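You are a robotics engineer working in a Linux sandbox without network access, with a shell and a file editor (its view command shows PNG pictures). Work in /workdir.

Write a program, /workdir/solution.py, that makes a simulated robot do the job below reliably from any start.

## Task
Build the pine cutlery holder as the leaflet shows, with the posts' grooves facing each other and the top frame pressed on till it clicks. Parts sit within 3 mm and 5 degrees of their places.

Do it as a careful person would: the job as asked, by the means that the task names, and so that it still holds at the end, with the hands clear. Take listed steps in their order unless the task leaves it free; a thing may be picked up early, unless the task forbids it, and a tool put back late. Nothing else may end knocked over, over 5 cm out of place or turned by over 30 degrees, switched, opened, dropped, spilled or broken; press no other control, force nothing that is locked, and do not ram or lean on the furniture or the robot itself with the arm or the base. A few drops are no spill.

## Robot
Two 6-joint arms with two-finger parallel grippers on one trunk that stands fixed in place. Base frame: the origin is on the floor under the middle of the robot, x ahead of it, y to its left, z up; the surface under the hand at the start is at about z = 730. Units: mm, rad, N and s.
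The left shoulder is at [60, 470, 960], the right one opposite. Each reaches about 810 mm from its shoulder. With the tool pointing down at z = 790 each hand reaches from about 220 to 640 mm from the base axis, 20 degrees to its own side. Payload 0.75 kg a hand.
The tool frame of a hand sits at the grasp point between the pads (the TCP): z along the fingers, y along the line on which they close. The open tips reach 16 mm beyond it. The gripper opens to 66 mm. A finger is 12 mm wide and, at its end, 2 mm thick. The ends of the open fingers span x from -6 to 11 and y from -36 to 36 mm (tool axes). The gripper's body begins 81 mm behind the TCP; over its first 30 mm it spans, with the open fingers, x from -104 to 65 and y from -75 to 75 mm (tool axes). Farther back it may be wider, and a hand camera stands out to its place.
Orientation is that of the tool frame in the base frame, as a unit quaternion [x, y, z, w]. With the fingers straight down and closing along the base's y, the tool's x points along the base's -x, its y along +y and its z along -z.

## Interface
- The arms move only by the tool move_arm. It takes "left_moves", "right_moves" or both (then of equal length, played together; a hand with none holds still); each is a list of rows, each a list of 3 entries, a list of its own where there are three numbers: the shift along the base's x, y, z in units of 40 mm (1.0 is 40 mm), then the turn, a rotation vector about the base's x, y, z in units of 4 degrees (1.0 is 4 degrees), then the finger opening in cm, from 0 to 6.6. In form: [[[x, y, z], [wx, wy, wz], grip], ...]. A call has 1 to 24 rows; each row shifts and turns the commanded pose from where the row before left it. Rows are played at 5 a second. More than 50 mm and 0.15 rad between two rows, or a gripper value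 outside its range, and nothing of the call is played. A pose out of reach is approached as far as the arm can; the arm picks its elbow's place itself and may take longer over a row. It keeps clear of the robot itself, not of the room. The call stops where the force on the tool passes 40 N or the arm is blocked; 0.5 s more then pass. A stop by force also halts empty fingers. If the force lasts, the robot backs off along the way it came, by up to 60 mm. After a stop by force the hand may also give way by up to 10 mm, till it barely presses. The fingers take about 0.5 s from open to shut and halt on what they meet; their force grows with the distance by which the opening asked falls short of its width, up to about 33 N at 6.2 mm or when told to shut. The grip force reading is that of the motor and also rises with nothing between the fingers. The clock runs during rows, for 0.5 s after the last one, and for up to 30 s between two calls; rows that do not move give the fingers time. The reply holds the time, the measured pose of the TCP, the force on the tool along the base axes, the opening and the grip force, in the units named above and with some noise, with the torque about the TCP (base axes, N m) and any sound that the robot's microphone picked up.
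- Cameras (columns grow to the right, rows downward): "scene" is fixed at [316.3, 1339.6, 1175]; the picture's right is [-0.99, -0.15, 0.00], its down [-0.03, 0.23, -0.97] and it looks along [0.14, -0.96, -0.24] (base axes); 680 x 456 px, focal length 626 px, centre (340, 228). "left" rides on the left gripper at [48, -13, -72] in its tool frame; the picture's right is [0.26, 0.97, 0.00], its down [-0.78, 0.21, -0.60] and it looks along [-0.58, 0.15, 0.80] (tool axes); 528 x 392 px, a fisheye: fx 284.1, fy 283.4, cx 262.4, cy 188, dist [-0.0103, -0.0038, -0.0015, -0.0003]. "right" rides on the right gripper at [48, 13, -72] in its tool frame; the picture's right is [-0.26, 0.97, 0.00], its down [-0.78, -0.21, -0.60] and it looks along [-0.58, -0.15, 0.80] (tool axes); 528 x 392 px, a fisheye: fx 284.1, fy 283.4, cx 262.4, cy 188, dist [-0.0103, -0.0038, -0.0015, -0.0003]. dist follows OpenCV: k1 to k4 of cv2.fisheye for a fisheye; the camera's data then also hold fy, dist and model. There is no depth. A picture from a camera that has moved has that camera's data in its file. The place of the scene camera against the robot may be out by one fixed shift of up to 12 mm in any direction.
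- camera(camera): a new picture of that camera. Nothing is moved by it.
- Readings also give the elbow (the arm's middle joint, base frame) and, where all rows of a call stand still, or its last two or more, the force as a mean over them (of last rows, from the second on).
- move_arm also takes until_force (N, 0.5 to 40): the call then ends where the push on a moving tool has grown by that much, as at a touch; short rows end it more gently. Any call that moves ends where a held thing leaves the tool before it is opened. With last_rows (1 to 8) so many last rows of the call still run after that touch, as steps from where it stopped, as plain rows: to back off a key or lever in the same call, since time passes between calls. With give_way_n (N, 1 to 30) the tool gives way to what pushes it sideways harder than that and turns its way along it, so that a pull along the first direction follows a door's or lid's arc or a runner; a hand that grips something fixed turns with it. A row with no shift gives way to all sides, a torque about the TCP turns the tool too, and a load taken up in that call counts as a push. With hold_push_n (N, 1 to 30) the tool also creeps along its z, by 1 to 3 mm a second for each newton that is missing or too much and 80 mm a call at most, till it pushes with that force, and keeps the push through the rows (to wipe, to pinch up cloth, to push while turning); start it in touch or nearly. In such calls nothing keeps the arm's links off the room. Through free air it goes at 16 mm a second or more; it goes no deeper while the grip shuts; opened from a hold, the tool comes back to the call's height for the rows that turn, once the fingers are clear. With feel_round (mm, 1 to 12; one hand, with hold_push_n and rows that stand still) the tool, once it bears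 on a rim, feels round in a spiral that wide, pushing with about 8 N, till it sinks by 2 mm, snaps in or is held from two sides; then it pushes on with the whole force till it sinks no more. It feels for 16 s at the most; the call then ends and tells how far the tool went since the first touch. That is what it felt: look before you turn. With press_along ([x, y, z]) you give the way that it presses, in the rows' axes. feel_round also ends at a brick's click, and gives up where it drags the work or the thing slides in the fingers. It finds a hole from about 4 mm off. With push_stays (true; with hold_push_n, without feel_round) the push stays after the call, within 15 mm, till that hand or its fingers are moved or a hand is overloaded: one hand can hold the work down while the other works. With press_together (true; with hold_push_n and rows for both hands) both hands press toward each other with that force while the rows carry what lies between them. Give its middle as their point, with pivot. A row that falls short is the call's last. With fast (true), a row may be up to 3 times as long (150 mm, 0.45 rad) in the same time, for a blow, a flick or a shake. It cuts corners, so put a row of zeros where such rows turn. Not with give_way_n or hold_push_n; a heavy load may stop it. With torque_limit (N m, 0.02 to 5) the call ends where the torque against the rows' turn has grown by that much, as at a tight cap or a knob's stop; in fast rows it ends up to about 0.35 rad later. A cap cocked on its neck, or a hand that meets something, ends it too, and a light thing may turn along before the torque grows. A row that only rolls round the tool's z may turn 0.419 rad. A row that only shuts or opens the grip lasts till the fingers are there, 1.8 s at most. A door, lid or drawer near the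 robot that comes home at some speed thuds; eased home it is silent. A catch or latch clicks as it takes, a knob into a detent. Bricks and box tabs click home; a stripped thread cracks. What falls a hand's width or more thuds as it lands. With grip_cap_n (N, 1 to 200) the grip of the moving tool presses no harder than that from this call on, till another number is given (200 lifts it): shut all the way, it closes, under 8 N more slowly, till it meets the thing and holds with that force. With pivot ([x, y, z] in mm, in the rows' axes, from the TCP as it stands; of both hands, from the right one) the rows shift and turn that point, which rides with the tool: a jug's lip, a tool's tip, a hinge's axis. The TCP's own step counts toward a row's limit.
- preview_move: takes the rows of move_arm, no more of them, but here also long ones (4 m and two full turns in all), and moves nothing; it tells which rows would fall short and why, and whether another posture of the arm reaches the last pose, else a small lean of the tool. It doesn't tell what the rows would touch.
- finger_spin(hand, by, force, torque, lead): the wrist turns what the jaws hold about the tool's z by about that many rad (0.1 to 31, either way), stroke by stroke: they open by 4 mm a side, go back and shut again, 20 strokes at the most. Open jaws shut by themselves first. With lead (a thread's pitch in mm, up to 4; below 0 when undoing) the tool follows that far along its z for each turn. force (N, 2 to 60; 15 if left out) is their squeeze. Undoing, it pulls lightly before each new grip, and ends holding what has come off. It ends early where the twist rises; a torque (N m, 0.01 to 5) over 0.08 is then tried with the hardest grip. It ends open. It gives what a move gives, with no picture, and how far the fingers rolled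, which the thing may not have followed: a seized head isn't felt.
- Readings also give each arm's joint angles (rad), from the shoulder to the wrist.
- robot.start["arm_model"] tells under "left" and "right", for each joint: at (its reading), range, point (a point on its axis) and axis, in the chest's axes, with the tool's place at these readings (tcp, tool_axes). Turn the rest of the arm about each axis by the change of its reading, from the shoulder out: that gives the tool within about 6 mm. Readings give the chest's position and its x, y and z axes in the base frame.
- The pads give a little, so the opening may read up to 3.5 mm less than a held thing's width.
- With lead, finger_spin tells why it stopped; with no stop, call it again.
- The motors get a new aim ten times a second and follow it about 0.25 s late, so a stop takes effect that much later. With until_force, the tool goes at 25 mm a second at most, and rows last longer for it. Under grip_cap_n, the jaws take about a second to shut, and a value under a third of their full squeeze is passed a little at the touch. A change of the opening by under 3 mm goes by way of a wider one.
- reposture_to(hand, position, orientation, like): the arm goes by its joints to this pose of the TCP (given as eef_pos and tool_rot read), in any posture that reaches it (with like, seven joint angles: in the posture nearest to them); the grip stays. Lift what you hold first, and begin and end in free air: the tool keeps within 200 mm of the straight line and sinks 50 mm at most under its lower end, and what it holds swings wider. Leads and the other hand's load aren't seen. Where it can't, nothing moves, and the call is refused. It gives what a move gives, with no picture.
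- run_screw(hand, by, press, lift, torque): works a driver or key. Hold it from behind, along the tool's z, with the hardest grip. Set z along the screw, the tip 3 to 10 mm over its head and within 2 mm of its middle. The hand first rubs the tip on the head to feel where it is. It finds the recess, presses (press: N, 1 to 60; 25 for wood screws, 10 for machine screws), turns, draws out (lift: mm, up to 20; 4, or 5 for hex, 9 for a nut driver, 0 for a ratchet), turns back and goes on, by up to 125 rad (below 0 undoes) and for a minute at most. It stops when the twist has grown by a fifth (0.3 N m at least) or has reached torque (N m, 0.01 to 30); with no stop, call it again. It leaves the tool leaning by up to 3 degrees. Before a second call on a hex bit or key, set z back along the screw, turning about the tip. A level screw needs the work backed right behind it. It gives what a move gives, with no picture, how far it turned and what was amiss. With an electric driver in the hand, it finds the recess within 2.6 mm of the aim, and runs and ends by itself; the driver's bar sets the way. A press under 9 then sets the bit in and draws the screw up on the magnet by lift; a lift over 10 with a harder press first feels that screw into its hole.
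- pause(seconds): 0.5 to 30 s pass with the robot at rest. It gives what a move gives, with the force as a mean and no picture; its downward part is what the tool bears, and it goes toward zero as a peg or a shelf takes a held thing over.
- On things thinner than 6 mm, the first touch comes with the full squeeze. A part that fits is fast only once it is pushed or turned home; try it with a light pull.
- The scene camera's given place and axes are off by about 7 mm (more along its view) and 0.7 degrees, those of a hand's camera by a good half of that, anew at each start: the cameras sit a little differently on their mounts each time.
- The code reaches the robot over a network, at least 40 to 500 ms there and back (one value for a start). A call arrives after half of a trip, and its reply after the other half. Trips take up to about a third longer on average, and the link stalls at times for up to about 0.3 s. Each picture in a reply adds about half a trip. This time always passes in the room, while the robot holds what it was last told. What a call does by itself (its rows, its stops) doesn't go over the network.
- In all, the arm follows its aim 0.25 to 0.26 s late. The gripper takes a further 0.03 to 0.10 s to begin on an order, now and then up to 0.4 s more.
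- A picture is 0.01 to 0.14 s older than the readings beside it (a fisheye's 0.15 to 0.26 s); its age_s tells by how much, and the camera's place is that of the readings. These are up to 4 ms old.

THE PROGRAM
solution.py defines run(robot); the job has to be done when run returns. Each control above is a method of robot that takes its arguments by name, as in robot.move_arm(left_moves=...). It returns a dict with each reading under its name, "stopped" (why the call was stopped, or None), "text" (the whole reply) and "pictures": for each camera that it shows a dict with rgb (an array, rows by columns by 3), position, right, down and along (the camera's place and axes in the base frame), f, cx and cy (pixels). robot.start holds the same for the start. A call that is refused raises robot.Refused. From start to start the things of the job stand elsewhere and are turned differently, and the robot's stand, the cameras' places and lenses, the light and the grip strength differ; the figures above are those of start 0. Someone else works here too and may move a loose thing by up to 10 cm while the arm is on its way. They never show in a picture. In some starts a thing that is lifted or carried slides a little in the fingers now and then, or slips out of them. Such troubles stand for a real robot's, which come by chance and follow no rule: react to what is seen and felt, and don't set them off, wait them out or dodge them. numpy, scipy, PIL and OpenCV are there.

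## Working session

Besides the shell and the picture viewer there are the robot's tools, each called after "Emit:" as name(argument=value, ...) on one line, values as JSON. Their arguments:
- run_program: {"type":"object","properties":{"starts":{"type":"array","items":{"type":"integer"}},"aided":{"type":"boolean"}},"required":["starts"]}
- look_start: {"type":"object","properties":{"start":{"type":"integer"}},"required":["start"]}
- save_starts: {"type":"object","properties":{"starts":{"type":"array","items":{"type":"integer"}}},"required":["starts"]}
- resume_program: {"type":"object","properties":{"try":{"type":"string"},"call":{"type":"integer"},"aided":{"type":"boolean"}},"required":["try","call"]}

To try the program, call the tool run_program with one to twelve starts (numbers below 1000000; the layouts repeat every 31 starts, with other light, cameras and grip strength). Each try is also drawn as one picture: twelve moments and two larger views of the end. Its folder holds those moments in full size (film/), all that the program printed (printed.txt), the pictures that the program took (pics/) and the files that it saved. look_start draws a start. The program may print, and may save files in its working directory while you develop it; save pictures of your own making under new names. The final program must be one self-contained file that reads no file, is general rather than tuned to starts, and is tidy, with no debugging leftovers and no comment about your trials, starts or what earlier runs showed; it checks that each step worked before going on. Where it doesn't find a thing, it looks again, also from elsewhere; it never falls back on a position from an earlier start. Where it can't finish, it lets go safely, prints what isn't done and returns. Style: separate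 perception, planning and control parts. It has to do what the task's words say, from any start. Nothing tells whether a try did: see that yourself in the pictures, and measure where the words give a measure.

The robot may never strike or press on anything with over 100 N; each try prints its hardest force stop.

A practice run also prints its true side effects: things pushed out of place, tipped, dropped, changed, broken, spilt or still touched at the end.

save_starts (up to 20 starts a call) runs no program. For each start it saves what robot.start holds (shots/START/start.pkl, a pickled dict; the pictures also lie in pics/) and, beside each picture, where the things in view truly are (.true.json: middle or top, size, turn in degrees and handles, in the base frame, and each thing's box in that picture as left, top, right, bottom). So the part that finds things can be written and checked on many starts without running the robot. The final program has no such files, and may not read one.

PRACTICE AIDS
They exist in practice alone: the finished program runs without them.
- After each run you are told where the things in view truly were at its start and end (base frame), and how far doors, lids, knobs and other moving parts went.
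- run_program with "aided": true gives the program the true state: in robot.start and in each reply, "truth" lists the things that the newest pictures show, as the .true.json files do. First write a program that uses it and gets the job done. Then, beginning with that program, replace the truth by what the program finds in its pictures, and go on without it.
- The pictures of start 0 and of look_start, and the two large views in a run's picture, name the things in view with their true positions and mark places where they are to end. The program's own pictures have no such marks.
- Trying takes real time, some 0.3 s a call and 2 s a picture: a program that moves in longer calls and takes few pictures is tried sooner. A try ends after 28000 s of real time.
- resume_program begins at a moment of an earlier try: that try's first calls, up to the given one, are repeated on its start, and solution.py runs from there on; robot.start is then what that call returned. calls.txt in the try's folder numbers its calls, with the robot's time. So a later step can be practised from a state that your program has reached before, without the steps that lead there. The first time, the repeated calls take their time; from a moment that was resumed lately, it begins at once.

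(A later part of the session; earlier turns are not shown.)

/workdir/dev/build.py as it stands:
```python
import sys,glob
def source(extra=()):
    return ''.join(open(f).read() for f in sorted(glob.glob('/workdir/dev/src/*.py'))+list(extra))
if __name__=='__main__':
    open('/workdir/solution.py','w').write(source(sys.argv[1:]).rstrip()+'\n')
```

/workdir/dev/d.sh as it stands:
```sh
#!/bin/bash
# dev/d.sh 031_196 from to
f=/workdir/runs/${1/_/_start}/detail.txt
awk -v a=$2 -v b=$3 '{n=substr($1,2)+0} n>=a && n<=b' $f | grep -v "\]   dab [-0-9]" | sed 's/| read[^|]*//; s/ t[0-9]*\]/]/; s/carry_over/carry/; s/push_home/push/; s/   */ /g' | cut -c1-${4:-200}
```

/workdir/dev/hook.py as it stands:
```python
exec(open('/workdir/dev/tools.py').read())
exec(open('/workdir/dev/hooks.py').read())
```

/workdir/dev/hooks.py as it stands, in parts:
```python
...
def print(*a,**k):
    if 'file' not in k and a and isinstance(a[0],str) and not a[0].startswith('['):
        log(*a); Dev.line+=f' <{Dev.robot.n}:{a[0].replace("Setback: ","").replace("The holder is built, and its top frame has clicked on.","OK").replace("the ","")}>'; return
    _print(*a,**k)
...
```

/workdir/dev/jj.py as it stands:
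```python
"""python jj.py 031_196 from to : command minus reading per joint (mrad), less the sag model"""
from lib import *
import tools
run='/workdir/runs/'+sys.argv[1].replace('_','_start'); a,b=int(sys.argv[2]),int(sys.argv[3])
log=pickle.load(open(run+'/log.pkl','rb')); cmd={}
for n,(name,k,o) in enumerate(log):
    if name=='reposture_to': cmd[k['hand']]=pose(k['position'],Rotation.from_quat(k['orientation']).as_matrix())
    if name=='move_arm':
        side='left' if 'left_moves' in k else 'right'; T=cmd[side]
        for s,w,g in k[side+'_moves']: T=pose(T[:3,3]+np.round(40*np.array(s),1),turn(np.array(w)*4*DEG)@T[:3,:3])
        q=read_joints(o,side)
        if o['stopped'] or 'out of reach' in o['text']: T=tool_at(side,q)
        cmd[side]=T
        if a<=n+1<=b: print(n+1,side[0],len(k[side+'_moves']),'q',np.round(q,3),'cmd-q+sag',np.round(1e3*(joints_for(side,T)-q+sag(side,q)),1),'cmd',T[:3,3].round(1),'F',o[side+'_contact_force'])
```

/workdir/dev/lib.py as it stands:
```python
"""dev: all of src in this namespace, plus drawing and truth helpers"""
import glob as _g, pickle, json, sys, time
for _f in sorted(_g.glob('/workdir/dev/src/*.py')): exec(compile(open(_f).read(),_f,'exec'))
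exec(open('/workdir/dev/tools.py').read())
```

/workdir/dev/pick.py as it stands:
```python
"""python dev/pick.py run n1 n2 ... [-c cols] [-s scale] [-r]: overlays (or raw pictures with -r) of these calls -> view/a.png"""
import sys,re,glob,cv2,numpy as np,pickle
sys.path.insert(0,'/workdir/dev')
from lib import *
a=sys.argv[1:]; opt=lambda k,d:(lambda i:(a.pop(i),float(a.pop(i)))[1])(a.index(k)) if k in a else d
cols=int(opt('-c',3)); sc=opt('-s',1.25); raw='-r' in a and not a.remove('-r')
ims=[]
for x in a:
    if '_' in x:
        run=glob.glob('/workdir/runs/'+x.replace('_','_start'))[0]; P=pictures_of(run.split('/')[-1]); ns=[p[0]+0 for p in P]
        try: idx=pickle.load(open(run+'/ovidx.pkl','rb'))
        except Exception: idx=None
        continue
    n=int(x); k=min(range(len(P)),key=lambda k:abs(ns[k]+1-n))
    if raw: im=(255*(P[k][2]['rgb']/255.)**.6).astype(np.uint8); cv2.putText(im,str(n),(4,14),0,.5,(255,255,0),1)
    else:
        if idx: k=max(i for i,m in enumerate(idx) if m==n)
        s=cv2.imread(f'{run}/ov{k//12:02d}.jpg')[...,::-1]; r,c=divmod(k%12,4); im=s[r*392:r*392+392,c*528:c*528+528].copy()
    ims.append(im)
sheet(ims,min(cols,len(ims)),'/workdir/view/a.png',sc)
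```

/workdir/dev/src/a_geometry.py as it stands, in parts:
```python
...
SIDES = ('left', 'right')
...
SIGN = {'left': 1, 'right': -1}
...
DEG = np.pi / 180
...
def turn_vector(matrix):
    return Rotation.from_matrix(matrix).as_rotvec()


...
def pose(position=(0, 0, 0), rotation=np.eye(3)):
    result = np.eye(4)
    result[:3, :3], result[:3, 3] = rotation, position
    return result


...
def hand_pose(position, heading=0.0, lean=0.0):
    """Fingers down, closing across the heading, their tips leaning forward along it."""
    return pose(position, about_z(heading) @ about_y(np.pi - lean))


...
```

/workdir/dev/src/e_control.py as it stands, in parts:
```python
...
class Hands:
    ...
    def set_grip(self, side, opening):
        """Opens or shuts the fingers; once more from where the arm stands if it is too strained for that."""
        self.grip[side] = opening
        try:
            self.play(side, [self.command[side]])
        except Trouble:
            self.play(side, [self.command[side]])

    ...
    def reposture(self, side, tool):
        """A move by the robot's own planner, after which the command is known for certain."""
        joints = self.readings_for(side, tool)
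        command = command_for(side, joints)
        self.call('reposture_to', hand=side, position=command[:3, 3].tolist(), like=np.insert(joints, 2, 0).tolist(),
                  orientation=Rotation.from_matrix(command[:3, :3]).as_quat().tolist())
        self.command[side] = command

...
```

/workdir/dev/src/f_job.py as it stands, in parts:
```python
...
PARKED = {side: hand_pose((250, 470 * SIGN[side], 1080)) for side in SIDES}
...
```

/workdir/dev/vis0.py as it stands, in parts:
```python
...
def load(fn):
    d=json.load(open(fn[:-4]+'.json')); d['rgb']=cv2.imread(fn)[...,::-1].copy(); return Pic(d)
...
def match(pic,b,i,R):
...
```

```bash
cd /workdir; python dev/pick.py 031_196 65 67 137 139 -c 4 -s .9; dev/d.sh 031_196 380 480 150 | grep -v "^\[[0-9]*\] \(dab\|lower\|blocked\)" ; grep -m1 "out of reach" runs/031_start196/calls.txt; python - <<'EOF'
import pickle
for r in ('031_start196','031_start211'):
    log=pickle.load(open(f'/workdir/runs/{r}/log.pkl','rb'))
    for n,(name,k,o) in enumerate(log):
        if 'out of reach' in o['text']: print(n+1,[l for l in o['text'].split('\n') if 'out of reach' in l],o['left_eef_pos'],o['left_joint angles'],len(k['left_moves'])); break
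EOF
```

```text
[387] Setback: the corner post did not go in.
[391] locate post board True 314.96 143.89 729.73 -0.06 -0.02 -92.39 post board:84/0.53/0.92
[395] locate panel board True 310.20 -339.58 730.21 -0.01 -0.04 -90.56 panel board:83/0.53/0.87
[398] locate top frame True 417.14 -410.59 738.78 0.74 -0.22 -17.11 top frame:222/0.92/0.82
[401] locate base True 258.21 -58.85 729.85 0.02 -0.03 -3.78 base:113/0.80/0.98
[401] == corner post left part 1 lean 5 at [-0. -2. 86.] slot [-62. -37.] cost 0.2 tip [0. 0. 0.]
[406] carry h 44.6 seen -9.51 7.20 44.63 0.29 1.82 -2.93 | held 0.55 0.16 -1.20 0.09 0.09 0.05 | F [ 1. -4. 1.] 0.82 0.74 b5,b10,b25,p0,p10
[408] carry h 16.2 seen 3.33 -0.45 16.25 0.87 0.29 0.61 | held 0.63 0.12 -1.21 0.09 0.29 0.08 | F [-1. 4. -1.] 0.78 0.74 b1,b10,p0,p10
[457] ! ["left hand out of reach, approached as far as the arm can: row 3 (row 3: the arm would meet the robot's body; short by 3.0 mm and 0.0 rad)"]
[457] Setback: the left arm's move ended early: out of reach.
[460] locate post board True 304.69 152.58 729.55 -0.02 0.02 -90.51 post board:81/0.61/0.95
[464] locate panel board True 305.23 -335.88 730.21 -0.01 0.03 -90.03 panel board:81/0.48/0.88
[467] locate top frame True 412.74 -408.22 739.22 0.86 0.32 -16.54 top frame:234/0.93/0.80
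[470] locate base True 252.47 -56.41 729.76 0.03 -0.00 -2.57 base:113/0.78/0.97
[470] == corner post left part 1 lean 5 at [-0. -2. 86.] slot [-62. -37.] cost 0.2 tip [0. 0. 0.]
[474] carry h 32.2 seen 4.27 12.85 32.18 2.32 -0.94 0.04 | held -1.31 0.05 -1.97 -0.08 29.29 -0.24 | F [ 0. -3. 1.] 0.82 0.71 b5,p0,p10
[475] ! ["left hand out of reach, approached as far as the arm can: row 4 (row 4: the arm would meet the robot's body; short by 3.0 mm and 0.0 rad)"]
[475] Setback: the left arm's move ended early: out of reach.
[478] locate post board True 295.46 158.95 729.60 0.02 0.05 -92.68 post board:84/0.52/0.88
457 ["left hand out of reach, approached as far as the arm can: row 3 (row 3: the arm would meet the robot's body; short by 3.0 mm and 0.0 rad)"] [197.2, -85.8, 825.0] [1.299, 0.63, 0.0, 1.541, 0.195, 0.452, -0.468] 15
47 ["left hand out of reach, approached as far as the arm can: row 2 (row 2: the arm would meet the robot's body; short by 5.0 mm and 0.0 rad)"] [173.8, -13.4, 854.1] [1.319, 0.59, 0.0, 1.403, 0.058, 1.117, 0.229] 7
```

View /workdir/view/a.png

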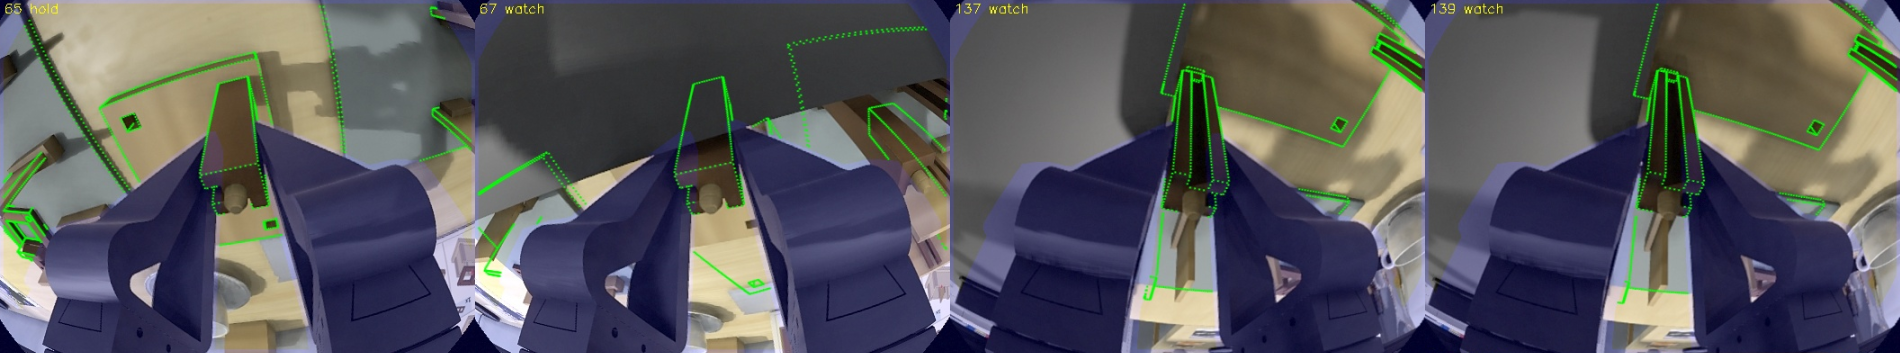

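```bash
cd /workdir; python - <<'EOF'
import cv2
a=cv2.imread('start0/pics/000_scene.png'); b=cv2.imread('runs/031_start196/film.png'); print(a.shape,b.shape)
import glob; print(sorted(glob.glob('runs/031_start196/film/*'))[:20])
cv2.imwrite('view/a.png',cv2.resize(a,None,fx=1.6,fy=1.6))
EOF
sed -i '/^import tools/d' dev/jj.py; cd dev; python jj.py 031_196 125 160
```

```text
(456, 680, 3) (1000, 1280, 3)
['runs/031_start196/film/00_0s.png', 'runs/031_start196/film/01_40s.png', 'runs/031_start196/film/02_94s.png', 'runs/031_start196/film/03_138s.png', 'runs/031_start196/film/04_208s.png', 'runs/031_start196/film/05_333s.png', 'runs/031_start196/film/06_471s.png', 'runs/031_start196/film/07_729s.png', 'runs/031_start196/film/08_857s.png', 'runs/031_start196/film/09_1009s.png', 'runs/031_start196/film/10_1259s.png', 'runs/031_start196/film/11_1409s.png']
126 l 7 q [ 1.33  0.9   0.86 -0.01  1.33 -0.28] cmd-q+sag [ 2.8  5.   6.3 -1.5 -9.9 -1.1] cmd [198.7 -92.7 852.9] F [-1.1, 1.1, 0.7]
128 l 15 q [ 1.33  0.91  0.87 -0.02  1.32 -0.28] cmd-q+sag [-2.6 12.8  8.1 -1.3 -5.5 -2.8] cmd [200.4 -91.1 843.8] F [0.2, -2.2, 2.1]
130 l 15 q [ 1.33  0.9   0.89 -0.02  1.3  -0.28] cmd-q+sag [-4.  13.1 10.2 -1.2 -7.2 -2.1] cmd [200.9 -89.8 841.5] F [-0.5, -1.3, 2.4]
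132 l 15 q [ 1.33  0.9   0.89 -0.02  1.3  -0.28] cmd-q+sag [-3.7 13.6  6.7 -0.7 -3.6 -1. ] cmd [200.9 -89.3 840.7] F [0.5, -1.9, 2.9]
134 l 15 q [ 1.33  0.89  0.9  -0.02  1.29 -0.28] cmd-q+sag [-3.9 14.   8.1 -0.1 -2.  -7.8] cmd [201.  -89.5 841.2] F [0.9, -2.2, 1.6]
136 l 15 q [ 1.33  0.89  0.91 -0.02  1.29 -0.28] cmd-q+sag [-3.9 12.1 11.1 -0.5 -5.1 -4.2] cmd [200.7 -89.  841. ] F [1.2, -2.2, 2.4]
138 l 4 q [ 1.33  0.9   0.92 -0.02  1.27 -0.28] cmd-q+sag [-1.8 19.3  2.1 -2.7  3.3 -4.8] cmd [200.8 -89.  834.5] F [-0.7, 0.0, 3.6]
140 l 2 q [ 1.33  0.9   0.91 -0.02  1.27 -0.28] cmd-q+sag [-1.1 20.7  6.8 -4.5 -2.7 -5. ] cmd [200.6 -88.9 831.9] F [1.7, -3.6, 6.5]
142 l 15 q [ 1.34  0.89  0.91 -0.03  1.29 -0.28] cmd-q+sag [-4.2 13.4  1.9  3.6 -4.8 -4.8] cmd [200.7 -88.2 840.8] F [-1.0, 3.3, 1.6]
144 l 15 q [ 1.34  0.9   0.89 -0.03  1.31 -0.29] cmd-q+sag [-6.2 13.8 10.7  2.8 -9.1 -9.3] cmd [200.6 -89.4 842.1] F [0.5, -2.1, 2.5]
146 l 15 q [ 1.34  0.89  0.9  -0.03  1.31 -0.3 ] cmd-q+sag [ -6.8  12.4  11.1   3.7  -8.  -10. ] cmd [200.4 -86.9 841. ] F [-0.3, -3.3, 2.1]
148 l 4 q [ 1.34  0.9   0.91 -0.03  1.29 -0.3 ] cmd-q+sag [ -3.7  13.4  16.4   3.2 -11.3  -6.7] cmd [200.6 -86.7 834.4] F [0.5, -2.3, 5.7]
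150 l 2 q [ 1.34  0.9   0.91 -0.03  1.29 -0.3 ] cmd-q+sag [-3.2 19.9 11.6  1.3 -8.  -5. ] cmd [200.6 -86.7 832.1] F [-0.8, 1.7, 8.4]
152 l 15 q [ 1.34  0.89  0.9  -0.03  1.31 -0.29] cmd-q+sag [-4.7 14.8  7.2  1.  -5.5 -5.1] cmd [200.8 -86.4 841. ] F [0.4, -0.4, 1.5]
154 l 4 q [ 1.34  0.9   0.9  -0.03  1.3  -0.29] cmd-q+sag [ -2.1  12.3  18.6  -0.4 -12.2  -0.8] cmd [200.5 -86.3 834.4] F [0.4, -6.3, 6.9]
156 l 2 q [ 1.34  0.9   0.91 -0.03  1.29 -0.29] cmd-q+sag [-2.2 18.7 14.6  0.1 -9.8 -2.5] cmd [200.5 -86.3 831.8] F [0.4, -8.3, 10.6]
158 l 15 q [ 1.34  0.89  0.91 -0.03  1.3  -0.26] cmd-q+sag [-3.  13.1  7.7 -2.  -6.2 -2.1] cmd [200.3 -86.1 840.7] F [-0.8, 1.4, 2.9]
160 l 15 q [ 1.34  0.88  0.93 -0.04  1.28 -0.25] cmd-q+sag [-4.3 13.5 10.2  2.9 -7.4 -9.4] cmd [199.8 -86.4 840.8] F [-0.2, 1.1, 2.9]
```

View /workdir/view/a.png

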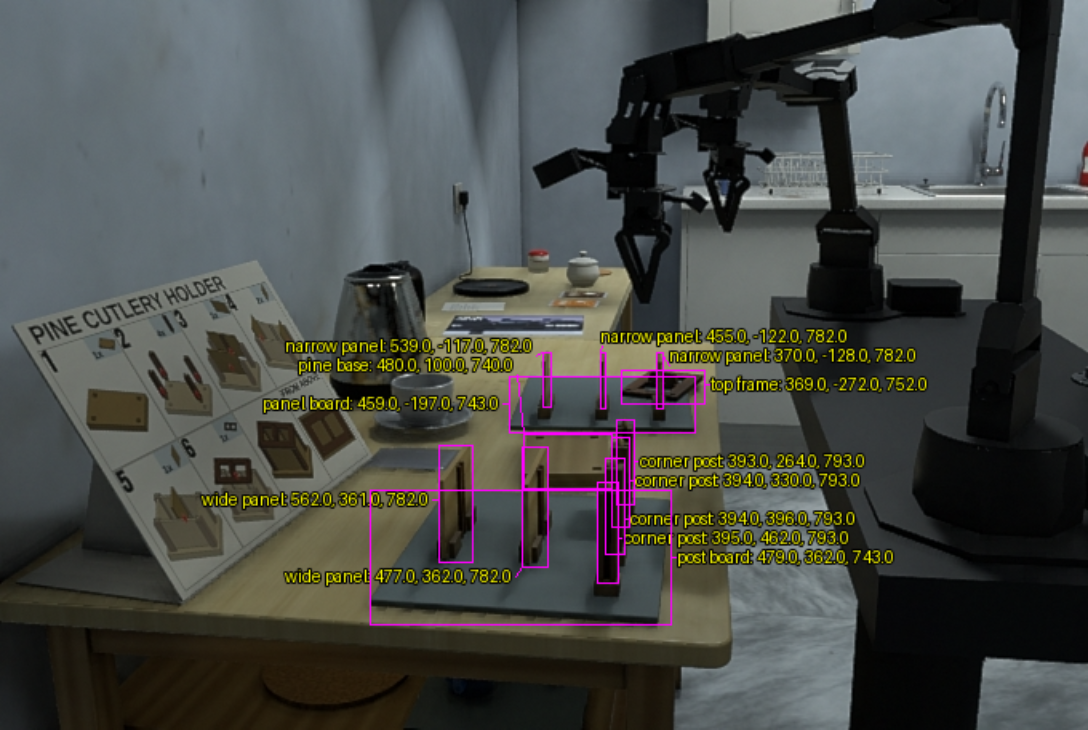

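```bash
cd /workdir; cat > dev/blocks.py <<'EOF'
"""python dev/blocks.py 031 [min blocks]: the dabs and lowers of fits with blocks, compactly"""
import sys,re,glob
for f in sorted(glob.glob(f'/workdir/runs/{sys.argv[1]}*/detail.txt')):
    ep=None; eps=[]
    for l in open(f):
        if ' == ' in l: ep=[l.strip()[:100],[],0]; eps.append(ep)
        m=re.match(r'\[(\d+) t\d+\]\s+(dab|lower)\s+h (\S+) seen (\S+) (\S+) \S+ (\S+) (\S+) (\S+)',l)
        if m and ep: ep[1].append(('' if m[2]=='dab' else '>')+f'{float(m[4]):.1f},{float(m[5]):.1f}'+(f',{float(m[8]):.1f}' if 'post' not in ep[0] else '')+(f'@{float(m[3]):.1f}' if m[2]=='lower' else ''))
        if '  blocked' in l and ep: ep[2]+=1; ep[1].append('B;')
    for e in eps:
        if e[2]>=int(sys.argv[2]): print(f.split('/')[3],re.sub(r'\s+',' ',e[0])); print('   ',' '.join(e[1])[:int(sys.argv[3]) if sys.argv[3:] else 700])
EOF
python dev/blocks.py 031 2; cd dev; python jj.py 031_208 150 260 | tail -22
```

```text
031_start189 [129 t229] == corner post left part 2 lean 0 at [ 0. 2. 86.] slot [-62. 37.] cost 0.0 tip [0. 0. 0
    0.9,-0.6 0.9,-0.9 -0.7,1.6 -0.3,-0.1 >-0.8,0.8@11.3 >-0.6,0.6@10.9 B; -2.7,4.7 0.3,-0.8 -0.1,0.6 >-1.1,1.2@11.9 >-0.9,1.0@11.6 B; -0.7,2.2 -0.8,0.9 0.3,-0.6 >0.0,0.1@9.7
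031_start195 [139 t245] == corner post left part 1 lean 0 at [ 2. 0. 86.] slot [ 62. -37.] cost 0.0 tip [0. 0. 0
    3.2,0.5 -1.0,-0.7 1.7,0.9 -1.0,-0.9 -0.3,0.2 >0.3,0.8@11.7 >0.3,0.3@10.8 B; 4.7,4.2 0.4,-1.1 -0.8,-0.8 0.2,-0.4 >1.2,0.9@12.1 >1.1,0.8@11.7 B; 1.0,1.6 1.0,0.7 >1.3,1.1@12.3 >1.1,0.9@11.9 B; 1.1,1.0 -0.9,-0.6 >-0.2,0.1@10.4
031_start196 [113 t216] == corner post left part 1 lean 5 at [-0. -2. 86.] slot [-62. -37.] cost 0.2 tip [0. 0. 0
    -0.7,-1.1 -0.3,-1.2 -0.5,0.8 0.3,-1.2 -0.1,-0.7 >1.1,-1.1@11.8 >0.9,-1.4@11.3 B; 0.0,1.4 0.1,-3.2 -0.5,-0.4 >1.8,-1.3@12.2 >1.9,-1.6@12.2 B; 0.5,0.2 >1.9,-0.9@12.3 >1.9,-1.2@12.3 B; 0.0,1.9 0.1,0.1 >2.4,-1.1@12.5 B; -0.1,-0.1 0.0,3.4 -0.5,-1.1 -0.1,0.1 >1.5,1.1@12.4 B; -0.2,0.8 0.0,0.7 0.3,2.1 >2.1,1.2@12.5 B; -0.6,1.1 -0.3,-0.4 -0.2,0.1 -0.6,0.5 -0.2,0.4 -0.1,0.1 -0.8,-1.8 -0.5,0.1 -0.1,0.8 -5.6,3.0 2.0,-2.1 -0.8,-0.6 >-0.7,-0.5@17.7 B; -2.7,-1.7 0.3,-1.2 0.4,0.7 0.8,-0.6 >2.6,-0.8@12.7 B; -0.1,-0.0 -0.4,-0.0 0.4,2.4 -0.3,0.6 0.2,3.8 -0.6,-2.0 0.4,2.5 -0.2,0.1 -0.7,-0.0 >-0.5,-0.2@18.4 B; -2.2,-0.7 0.2,0.4 0.8,0.5 1.8,1.4 1.6,-1.5
031_start196 [261 t499] == corner post left part 1 lean 5 at [-0. -2. 86.] slot [-62. -37.] cost 0.2 tip [0. 0. 0
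    -1.0,1.8 -0.8,0.6 -0.3,2.1 0.1,-2.9 -0.1,-0.4 >1.8,-1.1@12.4 B; -0.2,1.8 -0.1,-0.3 >1.8,-1.3@12.6 B; 1.1,0.3 0.1,1.1 >1.6,-0.6@12.5 B; 0.5,-0.0 >1.9,-1.1@12.6 B; -0.7,0.9 -0.3,-0.8 -0.6,-0.1 -0.7,1.1 -0.3,-0.8 -0.9,-0.1 >1.8,-1.0@12.5 B; 0.3,1.5 0.3,-0.2 0.2,-0.3 0.6,0.0 >1.4,0.8@12.5 B; -0.3,1.4 -0.9,-1.0 -0.0,-1.7 -0.3,1.9 -0.4,-0.0 -0.5,-1.3 -0.5,-2.2 -0.0,1.8 0.0,-0.8 -0.6,-0.2 >-0.2,-0.5@17.4 B; -2.8,-0.4 -0.2,-0.7 1.6,-0.1 1.5,0.2 >1.8,-0.3@12.5 B; -0.6,1.5 -0.5,-0.2 -0.3,0.7 -0.4,0.4 -0.4,1.3 -0.8,-0.9 -0.4,0.2 -0.5,1.9 -1.4,-0.7 >-1.0,-1.3@18.7 B; -3.6,1.8 -1.2,-1.1 -0.6,1.2 >0.8,-0.4@14.1 B; -0.4,-1.1 >1.5,-2.1@13.2 B; -0.7,0.9
031_start196 [401 t775] == corner post left part 1 lean 5 at [-0. -2. 86.] slot [-62. -37.] cost 0.2 tip [0. 0. 0
    -1.0,-0.3 -3.9,2.3 -0.2,-0.2 >-0.3,-0.4@18.4 B; -0.5,2.3 0.3,-0.1 >1.2,-1.5@17.4 B; 4.3,-3.7 -2.4,3.2 -2.9,2.2 2.9,0.4 -1.6,1.1 1.5,1.9 -2.0,0.9 2.4,1.2 -1.5,2.5 -2.3,4.8 -3.1,4.5 -1.6,7.8 1.5,5.2 1.3,5.6 3.3,7.7 2.8,-0.7 2.3,-0.6
031_start197 [355 t555] == end panel right part 7 lean -15 at [-10. -0. 77.] slot [-62. 0.] cost 0.8 tip [0. 
    0.5,0.2,0.2 >0.3,0.5,0.2@93.3 -0.2,0.2,0.1 >0.8,0.8,0.1@89.7 B; 1.5,0.5,-0.2 0.3,-0.5,-0.5 -0.5,-0.0,-0.7 >1.1,1.5,-0.4@90.7 B; 1.2,-0.4,-0.5 0.1,0.4,0.2 0.1,0.0,-0.2 0.2,-0.1,-0.1 -0.8,-0.6,1.1 >0.1,-0.5,0.1@85.2
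031_start204 [68 t126] == corner post left part 2 lean 0 at [ 0. 2. 86.] slot [62. 37.] cost 0.0 tip [0. 0. 0.]
    0.6,1.7 0.5,-0.8 0.2,1.1 -0.2,0.0 >-0.6,0.3@11.3 >-0.5,0.1@10.9 B; -0.7,8.4 0.8,-0.1 >-0.1,0.7@11.8 >-0.5,0.1@11.2 B; -2.0,5.0 -0.3,-0.2 >-0.7,0.3@11.3 >-0.4,0.1@10.9 B; 0.4,9.1 1.0,0.4 0.1,0.9 >-0.8,2.3@12.7 B; -2.1,0.4 -0.1,-1.4 >-0.6,-0.3@11.3 >-0.5,-0.1@8.2
031_start208 [148 t242] == corner post right part 4 lean 10 at [ 0. 2. 86.] slot [ 62. -37.] cost 0.3 tip [0. 0.
    -2.0,1.2 1.0,-1.0 0.5,-0.8 0.1,1.1 0.1,-0.7 >1.4,-0.9@12.9 B; 0.2,-0.1 >1.2,-0.5@12.5 B; 0.6,-0.1 0.7,-0.1 -0.0,0.1 >0.8,-0.8@12.0 >0.5,-0.2@11.5 B; 1.3,-1.2 1.0,0.1 -1.6,2.0 -1.1,1.5 0.1,0.4 >1.1,-0.5@12.5 B; -1.0,-0.3 >0.9,-1.6@13.1 B; 1.9,0.1 1.3,0.3 -0.6,2.5 1.5,0.5 1.1,1.3 >1.8,1.0@13.1 B; -1.2,1.6 >-0.8,1.4@12.9 B; 2.7,-1.1 0.1,-0.2 1.5,-0.8 >1.1,-0.8@12.3 >0.9,-0.7@12.0 B; 0.1,-0.6 -0.6,-0.6 -1.6,-1.1 >-0.8,-1.6@13.2 B; -1.3,2.5 -0.4,2.2 1.0,1.6 1.1,0.2 -0.9,1.7 >-1.0,2.0@13.1 B; 1.7,1.3 0.2,1.2 2.4,0.1 >3.4,-0.6@13.2 B; -0.7,-1.9 -1.6,1.1 -1.2,0.2 >0.0,-0.1@10.5
031_start208 [322 t543] == wide panel left part 6 lean 10 at [-33. 0. 78.] slot [ 0. -37.] cost 1.2 tip [0. 0
    -2.4,-0.7,0.0 0.0,-1.4,0.2 >-0.2,0.6,-0.2@85.4 -0.9,1.2,-0.2 -0.8,0.7,-0.6 -0.9,0.5,0.1 -0.8,0.6,-0.1 -0.1,-0.6,0.1 -0.2,-0.9,-0.1 0.6,-1.5,-0.3 -0.7,-0.5,0.1 >-1.0,-0.3,-0.0@93.2 >-0.7,-0.5,-0.1@87.6 B; -0.1,0.4,-0.2 >0.4,-0.8,-0.1@88.2 B; 1.6,-1.1,-0.1 0.1,-0.3,0.1 >-0.0,-0.2,-0.0@91.2 >-0.1,-0.1,-0.0@85.0
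031_start212 [178 t357] == wide panel left part 5 lean 5 at [34. 0. 78.] slot [ 0. 37.] cost 0.3 tip [0. 0. 0.]
    0.8,2.8,0.2 >-0.3,-0.0,-0.4@92.6 -2.2,-0.3,-0.4 -0.9,-0.6,0.2 -0.4,0.6,-0.1 -1.9,-0.3,-0.4 -1.5,-0.9,-0.1 -1.4,-1.0,0.1 -2.4,-0.3,-0.1 >-5.4,-0.4,-0.0@90.1 B; -4.5,0.8,-0.4 -1.8,0.5,-0.2 >-4.7,-0.3,-0.6@89.9 B; -0.4,0.0,0.5 8.0,-0.8,0.8 -0.9,-0.8,0.3 >0.1,-1.3,0.5@92.4 -0.4,-0.2,0.2 >-2.8,-0.5,0.3@86.7 >-0.1,-0.6,-0.4@77.8
218 r 4 q [ 0.86  0.69  1.3   0.22  1.28 -2.29] cmd-q+sag [ 4.  17.9  5.6  1.9 -6.3 -6. ] cmd [346.1 -71.5 840.4] F [0.0, -1.3, 6.0]
220 r 15 q [ 0.86  0.69  1.29  0.21  1.31 -2.37] cmd-q+sag [ 4.1  9.6  7.5  2.7 -9.4 -2.9] cmd [345.7 -73.2 846.5] F [-1.0, -2.0, 1.2]
222 r 4 q [ 0.86  0.69  1.29  0.21  1.3  -2.37] cmd-q+sag [  4.3  15.1   8.6   2.4 -15.   -0.5] cmd [346.  -72.8 840.7] F [-0.8, -2.7, 6.9]
224 r 15 q [ 0.86  0.69  1.29  0.21  1.3  -2.31] cmd-q+sag [ 2.2 13.2  6.4  5.4 -1.6 -3.6] cmd [347.5 -71.3 847.1] F [0.5, 1.2, 2.3]
226 r 15 q [ 0.85  0.69  1.29  0.22  1.3  -2.31] cmd-q+sag [ 5.  11.9  3.6  2.6 -5.2 -1.7] cmd [347.3 -71.9 846.6] F [-1.2, -0.8, 2.1]
228 r 15 q [ 0.86  0.69  1.29  0.22  1.3  -2.31] cmd-q+sag [ 4.9 11.   7.7  2.5 -6.  -0. ] cmd [347.3 -71.4 846.8] F [0.5, -0.1, 2.0]
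230 r 4 q [ 0.86  0.69  1.29  0.22  1.29 -2.31] cmd-q+sag [  6.1  12.6  10.7   1.  -15.2   0.1] cmd [347.4 -71.1 840.6] F [2.1, 0.9, 5.9]
232 r 2 q [ 0.86  0.69  1.29  0.22  1.29 -2.31] cmd-q+sag [  4.5  17.9   9.4   4.3 -17.1  -3.4] cmd [347.6 -71.  838.1] F [-1.2, -1.9, 7.3]
234 r 15 q [ 0.85  0.69  1.29  0.21  1.31 -2.38] cmd-q+sag [ 5.  10.4  6.4 -0.8 -6.8  2.3] cmd [346.9 -74.3 846.7] F [-1.8, -2.0, 2.4]
236 r 15 q [ 0.86  0.68  1.31  0.21  1.29 -2.36] cmd-q+sag [ 3.9 14.6  3.1  2.   0.1 -2.4] cmd [345.9 -75.7 846.5] F [0.9, -0.7, 0.9]
238 r 15 q [ 0.85  0.67  1.31  0.21  1.3  -2.37] cmd-q+sag [ 6.  13.9  5.9  0.6 -6.2  0.7] cmd [346.  -76.2 846.3] F [0.8, 0.4, 2.1]
240 r 4 q [ 0.85  0.68  1.31  0.21  1.28 -2.37] cmd-q+sag [  6.1  15.9  11.1   0.4 -11.9   2.2] cmd [345.9 -76.1 839.7] F [0.8, -0.4, 7.0]
242 r 15 q [ 0.86  0.67  1.32  0.22  1.29 -2.35] cmd-q+sag [ 4.9 15.3 -2.   0.2 -1.3  4.6] cmd [343.7 -74.5 846.1] F [-1.1, -1.5, 1.4]
244 r 15 q [ 0.86  0.67  1.31  0.22  1.29 -2.35] cmd-q+sag [ 5.6 13.5  2.3 -1.2 -7.4  5.1] cmd [344.2 -74.  846.4] F [-2.6, -2.7, 2.4]
246 r 15 q [ 0.86  0.67  1.32  0.22  1.29 -2.34] cmd-q+sag [ 3.2 13.7  2.2  1.  -1.6  1.1] cmd [344.3 -74.1 846.4] F [0.0, -0.8, 1.8]
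248 r 15 q [ 0.86  0.68  1.31  0.21  1.29 -2.34] cmd-q+sag [ 3.6 12.3  5.2  3.7  1.1 -3.4] cmd [344.4 -74.5 846.3] F [0.4, -0.3, 2.0]
250 r 15 q [ 0.86  0.67  1.32  0.21  1.29 -2.35] cmd-q+sag [ 3.9 13.5  3.6  2.4 -4.1  2.9] cmd [343.7 -75.  846.6] F [1.7, -0.3, 2.1]
252 r 4 q [ 0.86  0.68  1.32  0.21  1.28 -2.35] cmd-q+sag [  3.9  18.    4.7   3.9 -14.1   2.1] cmd [344.1 -74.2 840.2] F [-2.7, -3.2, 6.4]
254 r 15 q [ 0.86  0.68  1.3   0.22  1.3  -2.32] cmd-q+sag [  3.3   7.5  11.7   3.6 -11.7  -5.2] cmd [344.6 -72.9 846.5] F [-0.9, -0.7, 2.3]
256 r 15 q [ 0.86  0.68  1.31  0.22  1.3  -2.33] cmd-q+sag [ 4.2 13.6  2.   3.1 -6.3 -4.6] cmd [345.1 -72.9 846.3] F [-2.0, -3.2, 1.8]
258 r 15 q [ 0.86  0.68  1.3   0.21  1.29 -2.32] cmd-q+sag [ 3.7 13.5  4.4  4.7 -3.4 -6. ] cmd [345.1 -71.9 846.4] F [0.5, 1.1, 1.8]
260 r 4 q [ 0.86  0.69  1.3   0.21  1.28 -2.32] cmd-q+sag [ 3.4 18.7  4.7  3.6 -5.2 -8.5] cmd [345.5 -71.7 840.3] F [0.0, -0.3, 6.4]
```

```bash
cd /workdir/dev; cat > x9.py <<'EOF'
def experiment(j):
    r=j.hands.robot.r; h=j.hands
    for side in sorted(SIDES, key=lambda side: -SIGN[side] * j.scene.pose(side)[1, 3]): h.reposture(side,PARKED[side])
    side='left'; out=[]
    def ok(T):
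        c=h.command[side]; mid=T.copy(); mid[:3,3]=(330,T[1,3],T[2,3])
        rows=[[((b[:3,3]-a[:3,3])/40).tolist(),(turn_vector(b[:3,:3]@a[:3,:3].T)/4/DEG).tolist(),h.grip[side]/10] for a,b in((c,mid),(mid,T))]
        t=r.preview_move(left_moves=rows)['text']; return t
    print('[',ok(hand_pose((150,100,820),0,0))[:600])
    for grip in (0,66):
      h.set_grip(side,grip)
      for y,z,hd,lean in[(100,760,0,0),(100,820,0,0),(100,850,0,0),(100,880,0,0),(100,900,0,0),(100,760,-90,0),(100,820,-90,0),(100,850,-90,0),(100,760,-179,0),(100,820,-179,0),(100,820,0,20),(100,760,0,20),(0,820,-75,5),(300,820,0,0)]:
        lo,hi=100,330
        for _ in range(7):
            m=(lo+hi)/2
            if 'body' in ok(hand_pose((m,y,z),hd*DEG,lean*DEG)): lo=m
            else: hi=m
        out.append((grip,y,z,hd,lean,round(hi)))
    print('[',out)
EOF
python build.py hook.py x9.py; python - <<'EOF'
import json,numpy as np
d=json.load(open('/workdir/start0/pics/000_scene.json')); print({k:d[k] for k in d if k!='things'})
EOF
```

```text
{'position': [316.3, 1339.6, 1175.0], 'right': [-0.989, -0.1481, 0.0], 'down': [-0.0349, 0.2333, -0.9718], 'along': [0.1439, -0.9611, -0.2359], 'f': 626.4, 'cx': 340.0, 'cy': 228.0, 'age_s': 0.101}
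```

Emit:
run_program(starts=[0])

```text
start 0: the program ran to its end; ended at 47 s after 201 calls; force stops 0; side effects: none; picture: runs/032_start0/film.png
truly, at the start (base frame, mm): pine base middle [480.0, 100.0, 740.0], turned 98.0 degrees; corner post middle [395.0, 462.0, 793.0], turned 0.0 degrees; corner post middle [394.0, 396.0, 793.0], turned -90.0 degrees; corner post middle [394.0, 330.0, 793.0], turned 180.0 degrees; corner post middle [393.0, 264.0, 793.0], turned 0.0 degrees; wide panel middle [477.0, 362.0, 782.0], turned 90.0 degrees; wide panel middle [562.0, 361.0, 782.0], turned 90.0 degrees; narrow panel middle [370.0, -128.0, 782.0], turned -86.0 degrees; narrow panel middle [455.0, -122.0, 782.0], turned -86.0 degrees; narrow panel middle [539.0, -117.0, 782.0], turned -86.0 degrees; top frame middle [369.0, -272.0, 752.0], turned -107.0 degrees; post board middle [479.0, 362.0, 743.0], turned -90.0 degrees; panel board middle [459.0, -197.0, 743.0], turned -86.0 degrees
truly, at the end (base frame, mm): pine base middle [480.0, 100.0, 740.0], turned 98.0 degrees; corner post middle [395.0, 462.0, 793.0], turned 0.0 degrees; corner post middle [394.0, 396.0, 793.0], turned -90.0 degrees; corner post middle [394.0, 330.0, 793.0], turned 180.0 degrees; corner post middle [393.0, 264.0, 793.0], turned 0.0 degrees; wide panel middle [477.0, 362.0, 782.0], turned 90.0 degrees; wide panel middle [562.0, 361.0, 782.0], turned 90.0 degrees; narrow panel middle [370.0, -128.0, 782.0], turned -86.0 degrees; narrow panel middle [455.0, -122.0, 782.0], turned -86.0 degrees; narrow panel middle [539.0, -117.0, 782.0], turned -86.0 degrees; top frame middle [369.0, -272.0, 752.0], turned -107.0 degrees; post board middle [479.0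, 362.0, 743.0], turned -90.0 degrees
[ left hand would fall short: row 2 (row 2: the arm would meet the robot's body; short by 45.0 mm and 0.0 rad; no clear posture reaches the last pose from here)
[ [(0, 100, 760, 0, 0, 235), (0, 100, 820, 0, 0, 190), (0, 100, 850, 0, 0, 186), (0, 100, 880, 0, 0, 102), (0, 100, 900, 0, 0, 102), (0, 100, 760, -90, 0, 251), (0, 100, 820, -90, 0, 192), (0, 100, 850, -90, 0, 177), (0, 100, 760, -179, 0, 202), (0, 100, 820, -179, 0, 190), (0, 100, 820, 0, 20, 199), (0, 100, 760, 0, 20, 265), (0, 0, 820, -75, 5, 195), (0, 300, 820, 0, 0, 192), (66, 100, 760, 0, 0, 235), (66, 100, 820, 0, 0, 190), (66, 100, 850, 0, 0, 186), (66, 100, 880, 0, 0, 102), (66, 100, 900, 0, 0, 102), (66, 100, 760, -90, 0, 251), (66, 100, 820, -90, 0, 226), (66, 100, 850, -90, 0, 211), (66, 100, 760, -179, 0, 202), (66, 100, 820, -179, 0, 190), (66, 100, 820, 0, 20, 199), (66, 100, 760, 0, 20, 265), (66, 0, 820, -75, 5, 228), (66, 300, 820, 0, 0, 192)]
[4 t26]  | cpu 1s
```

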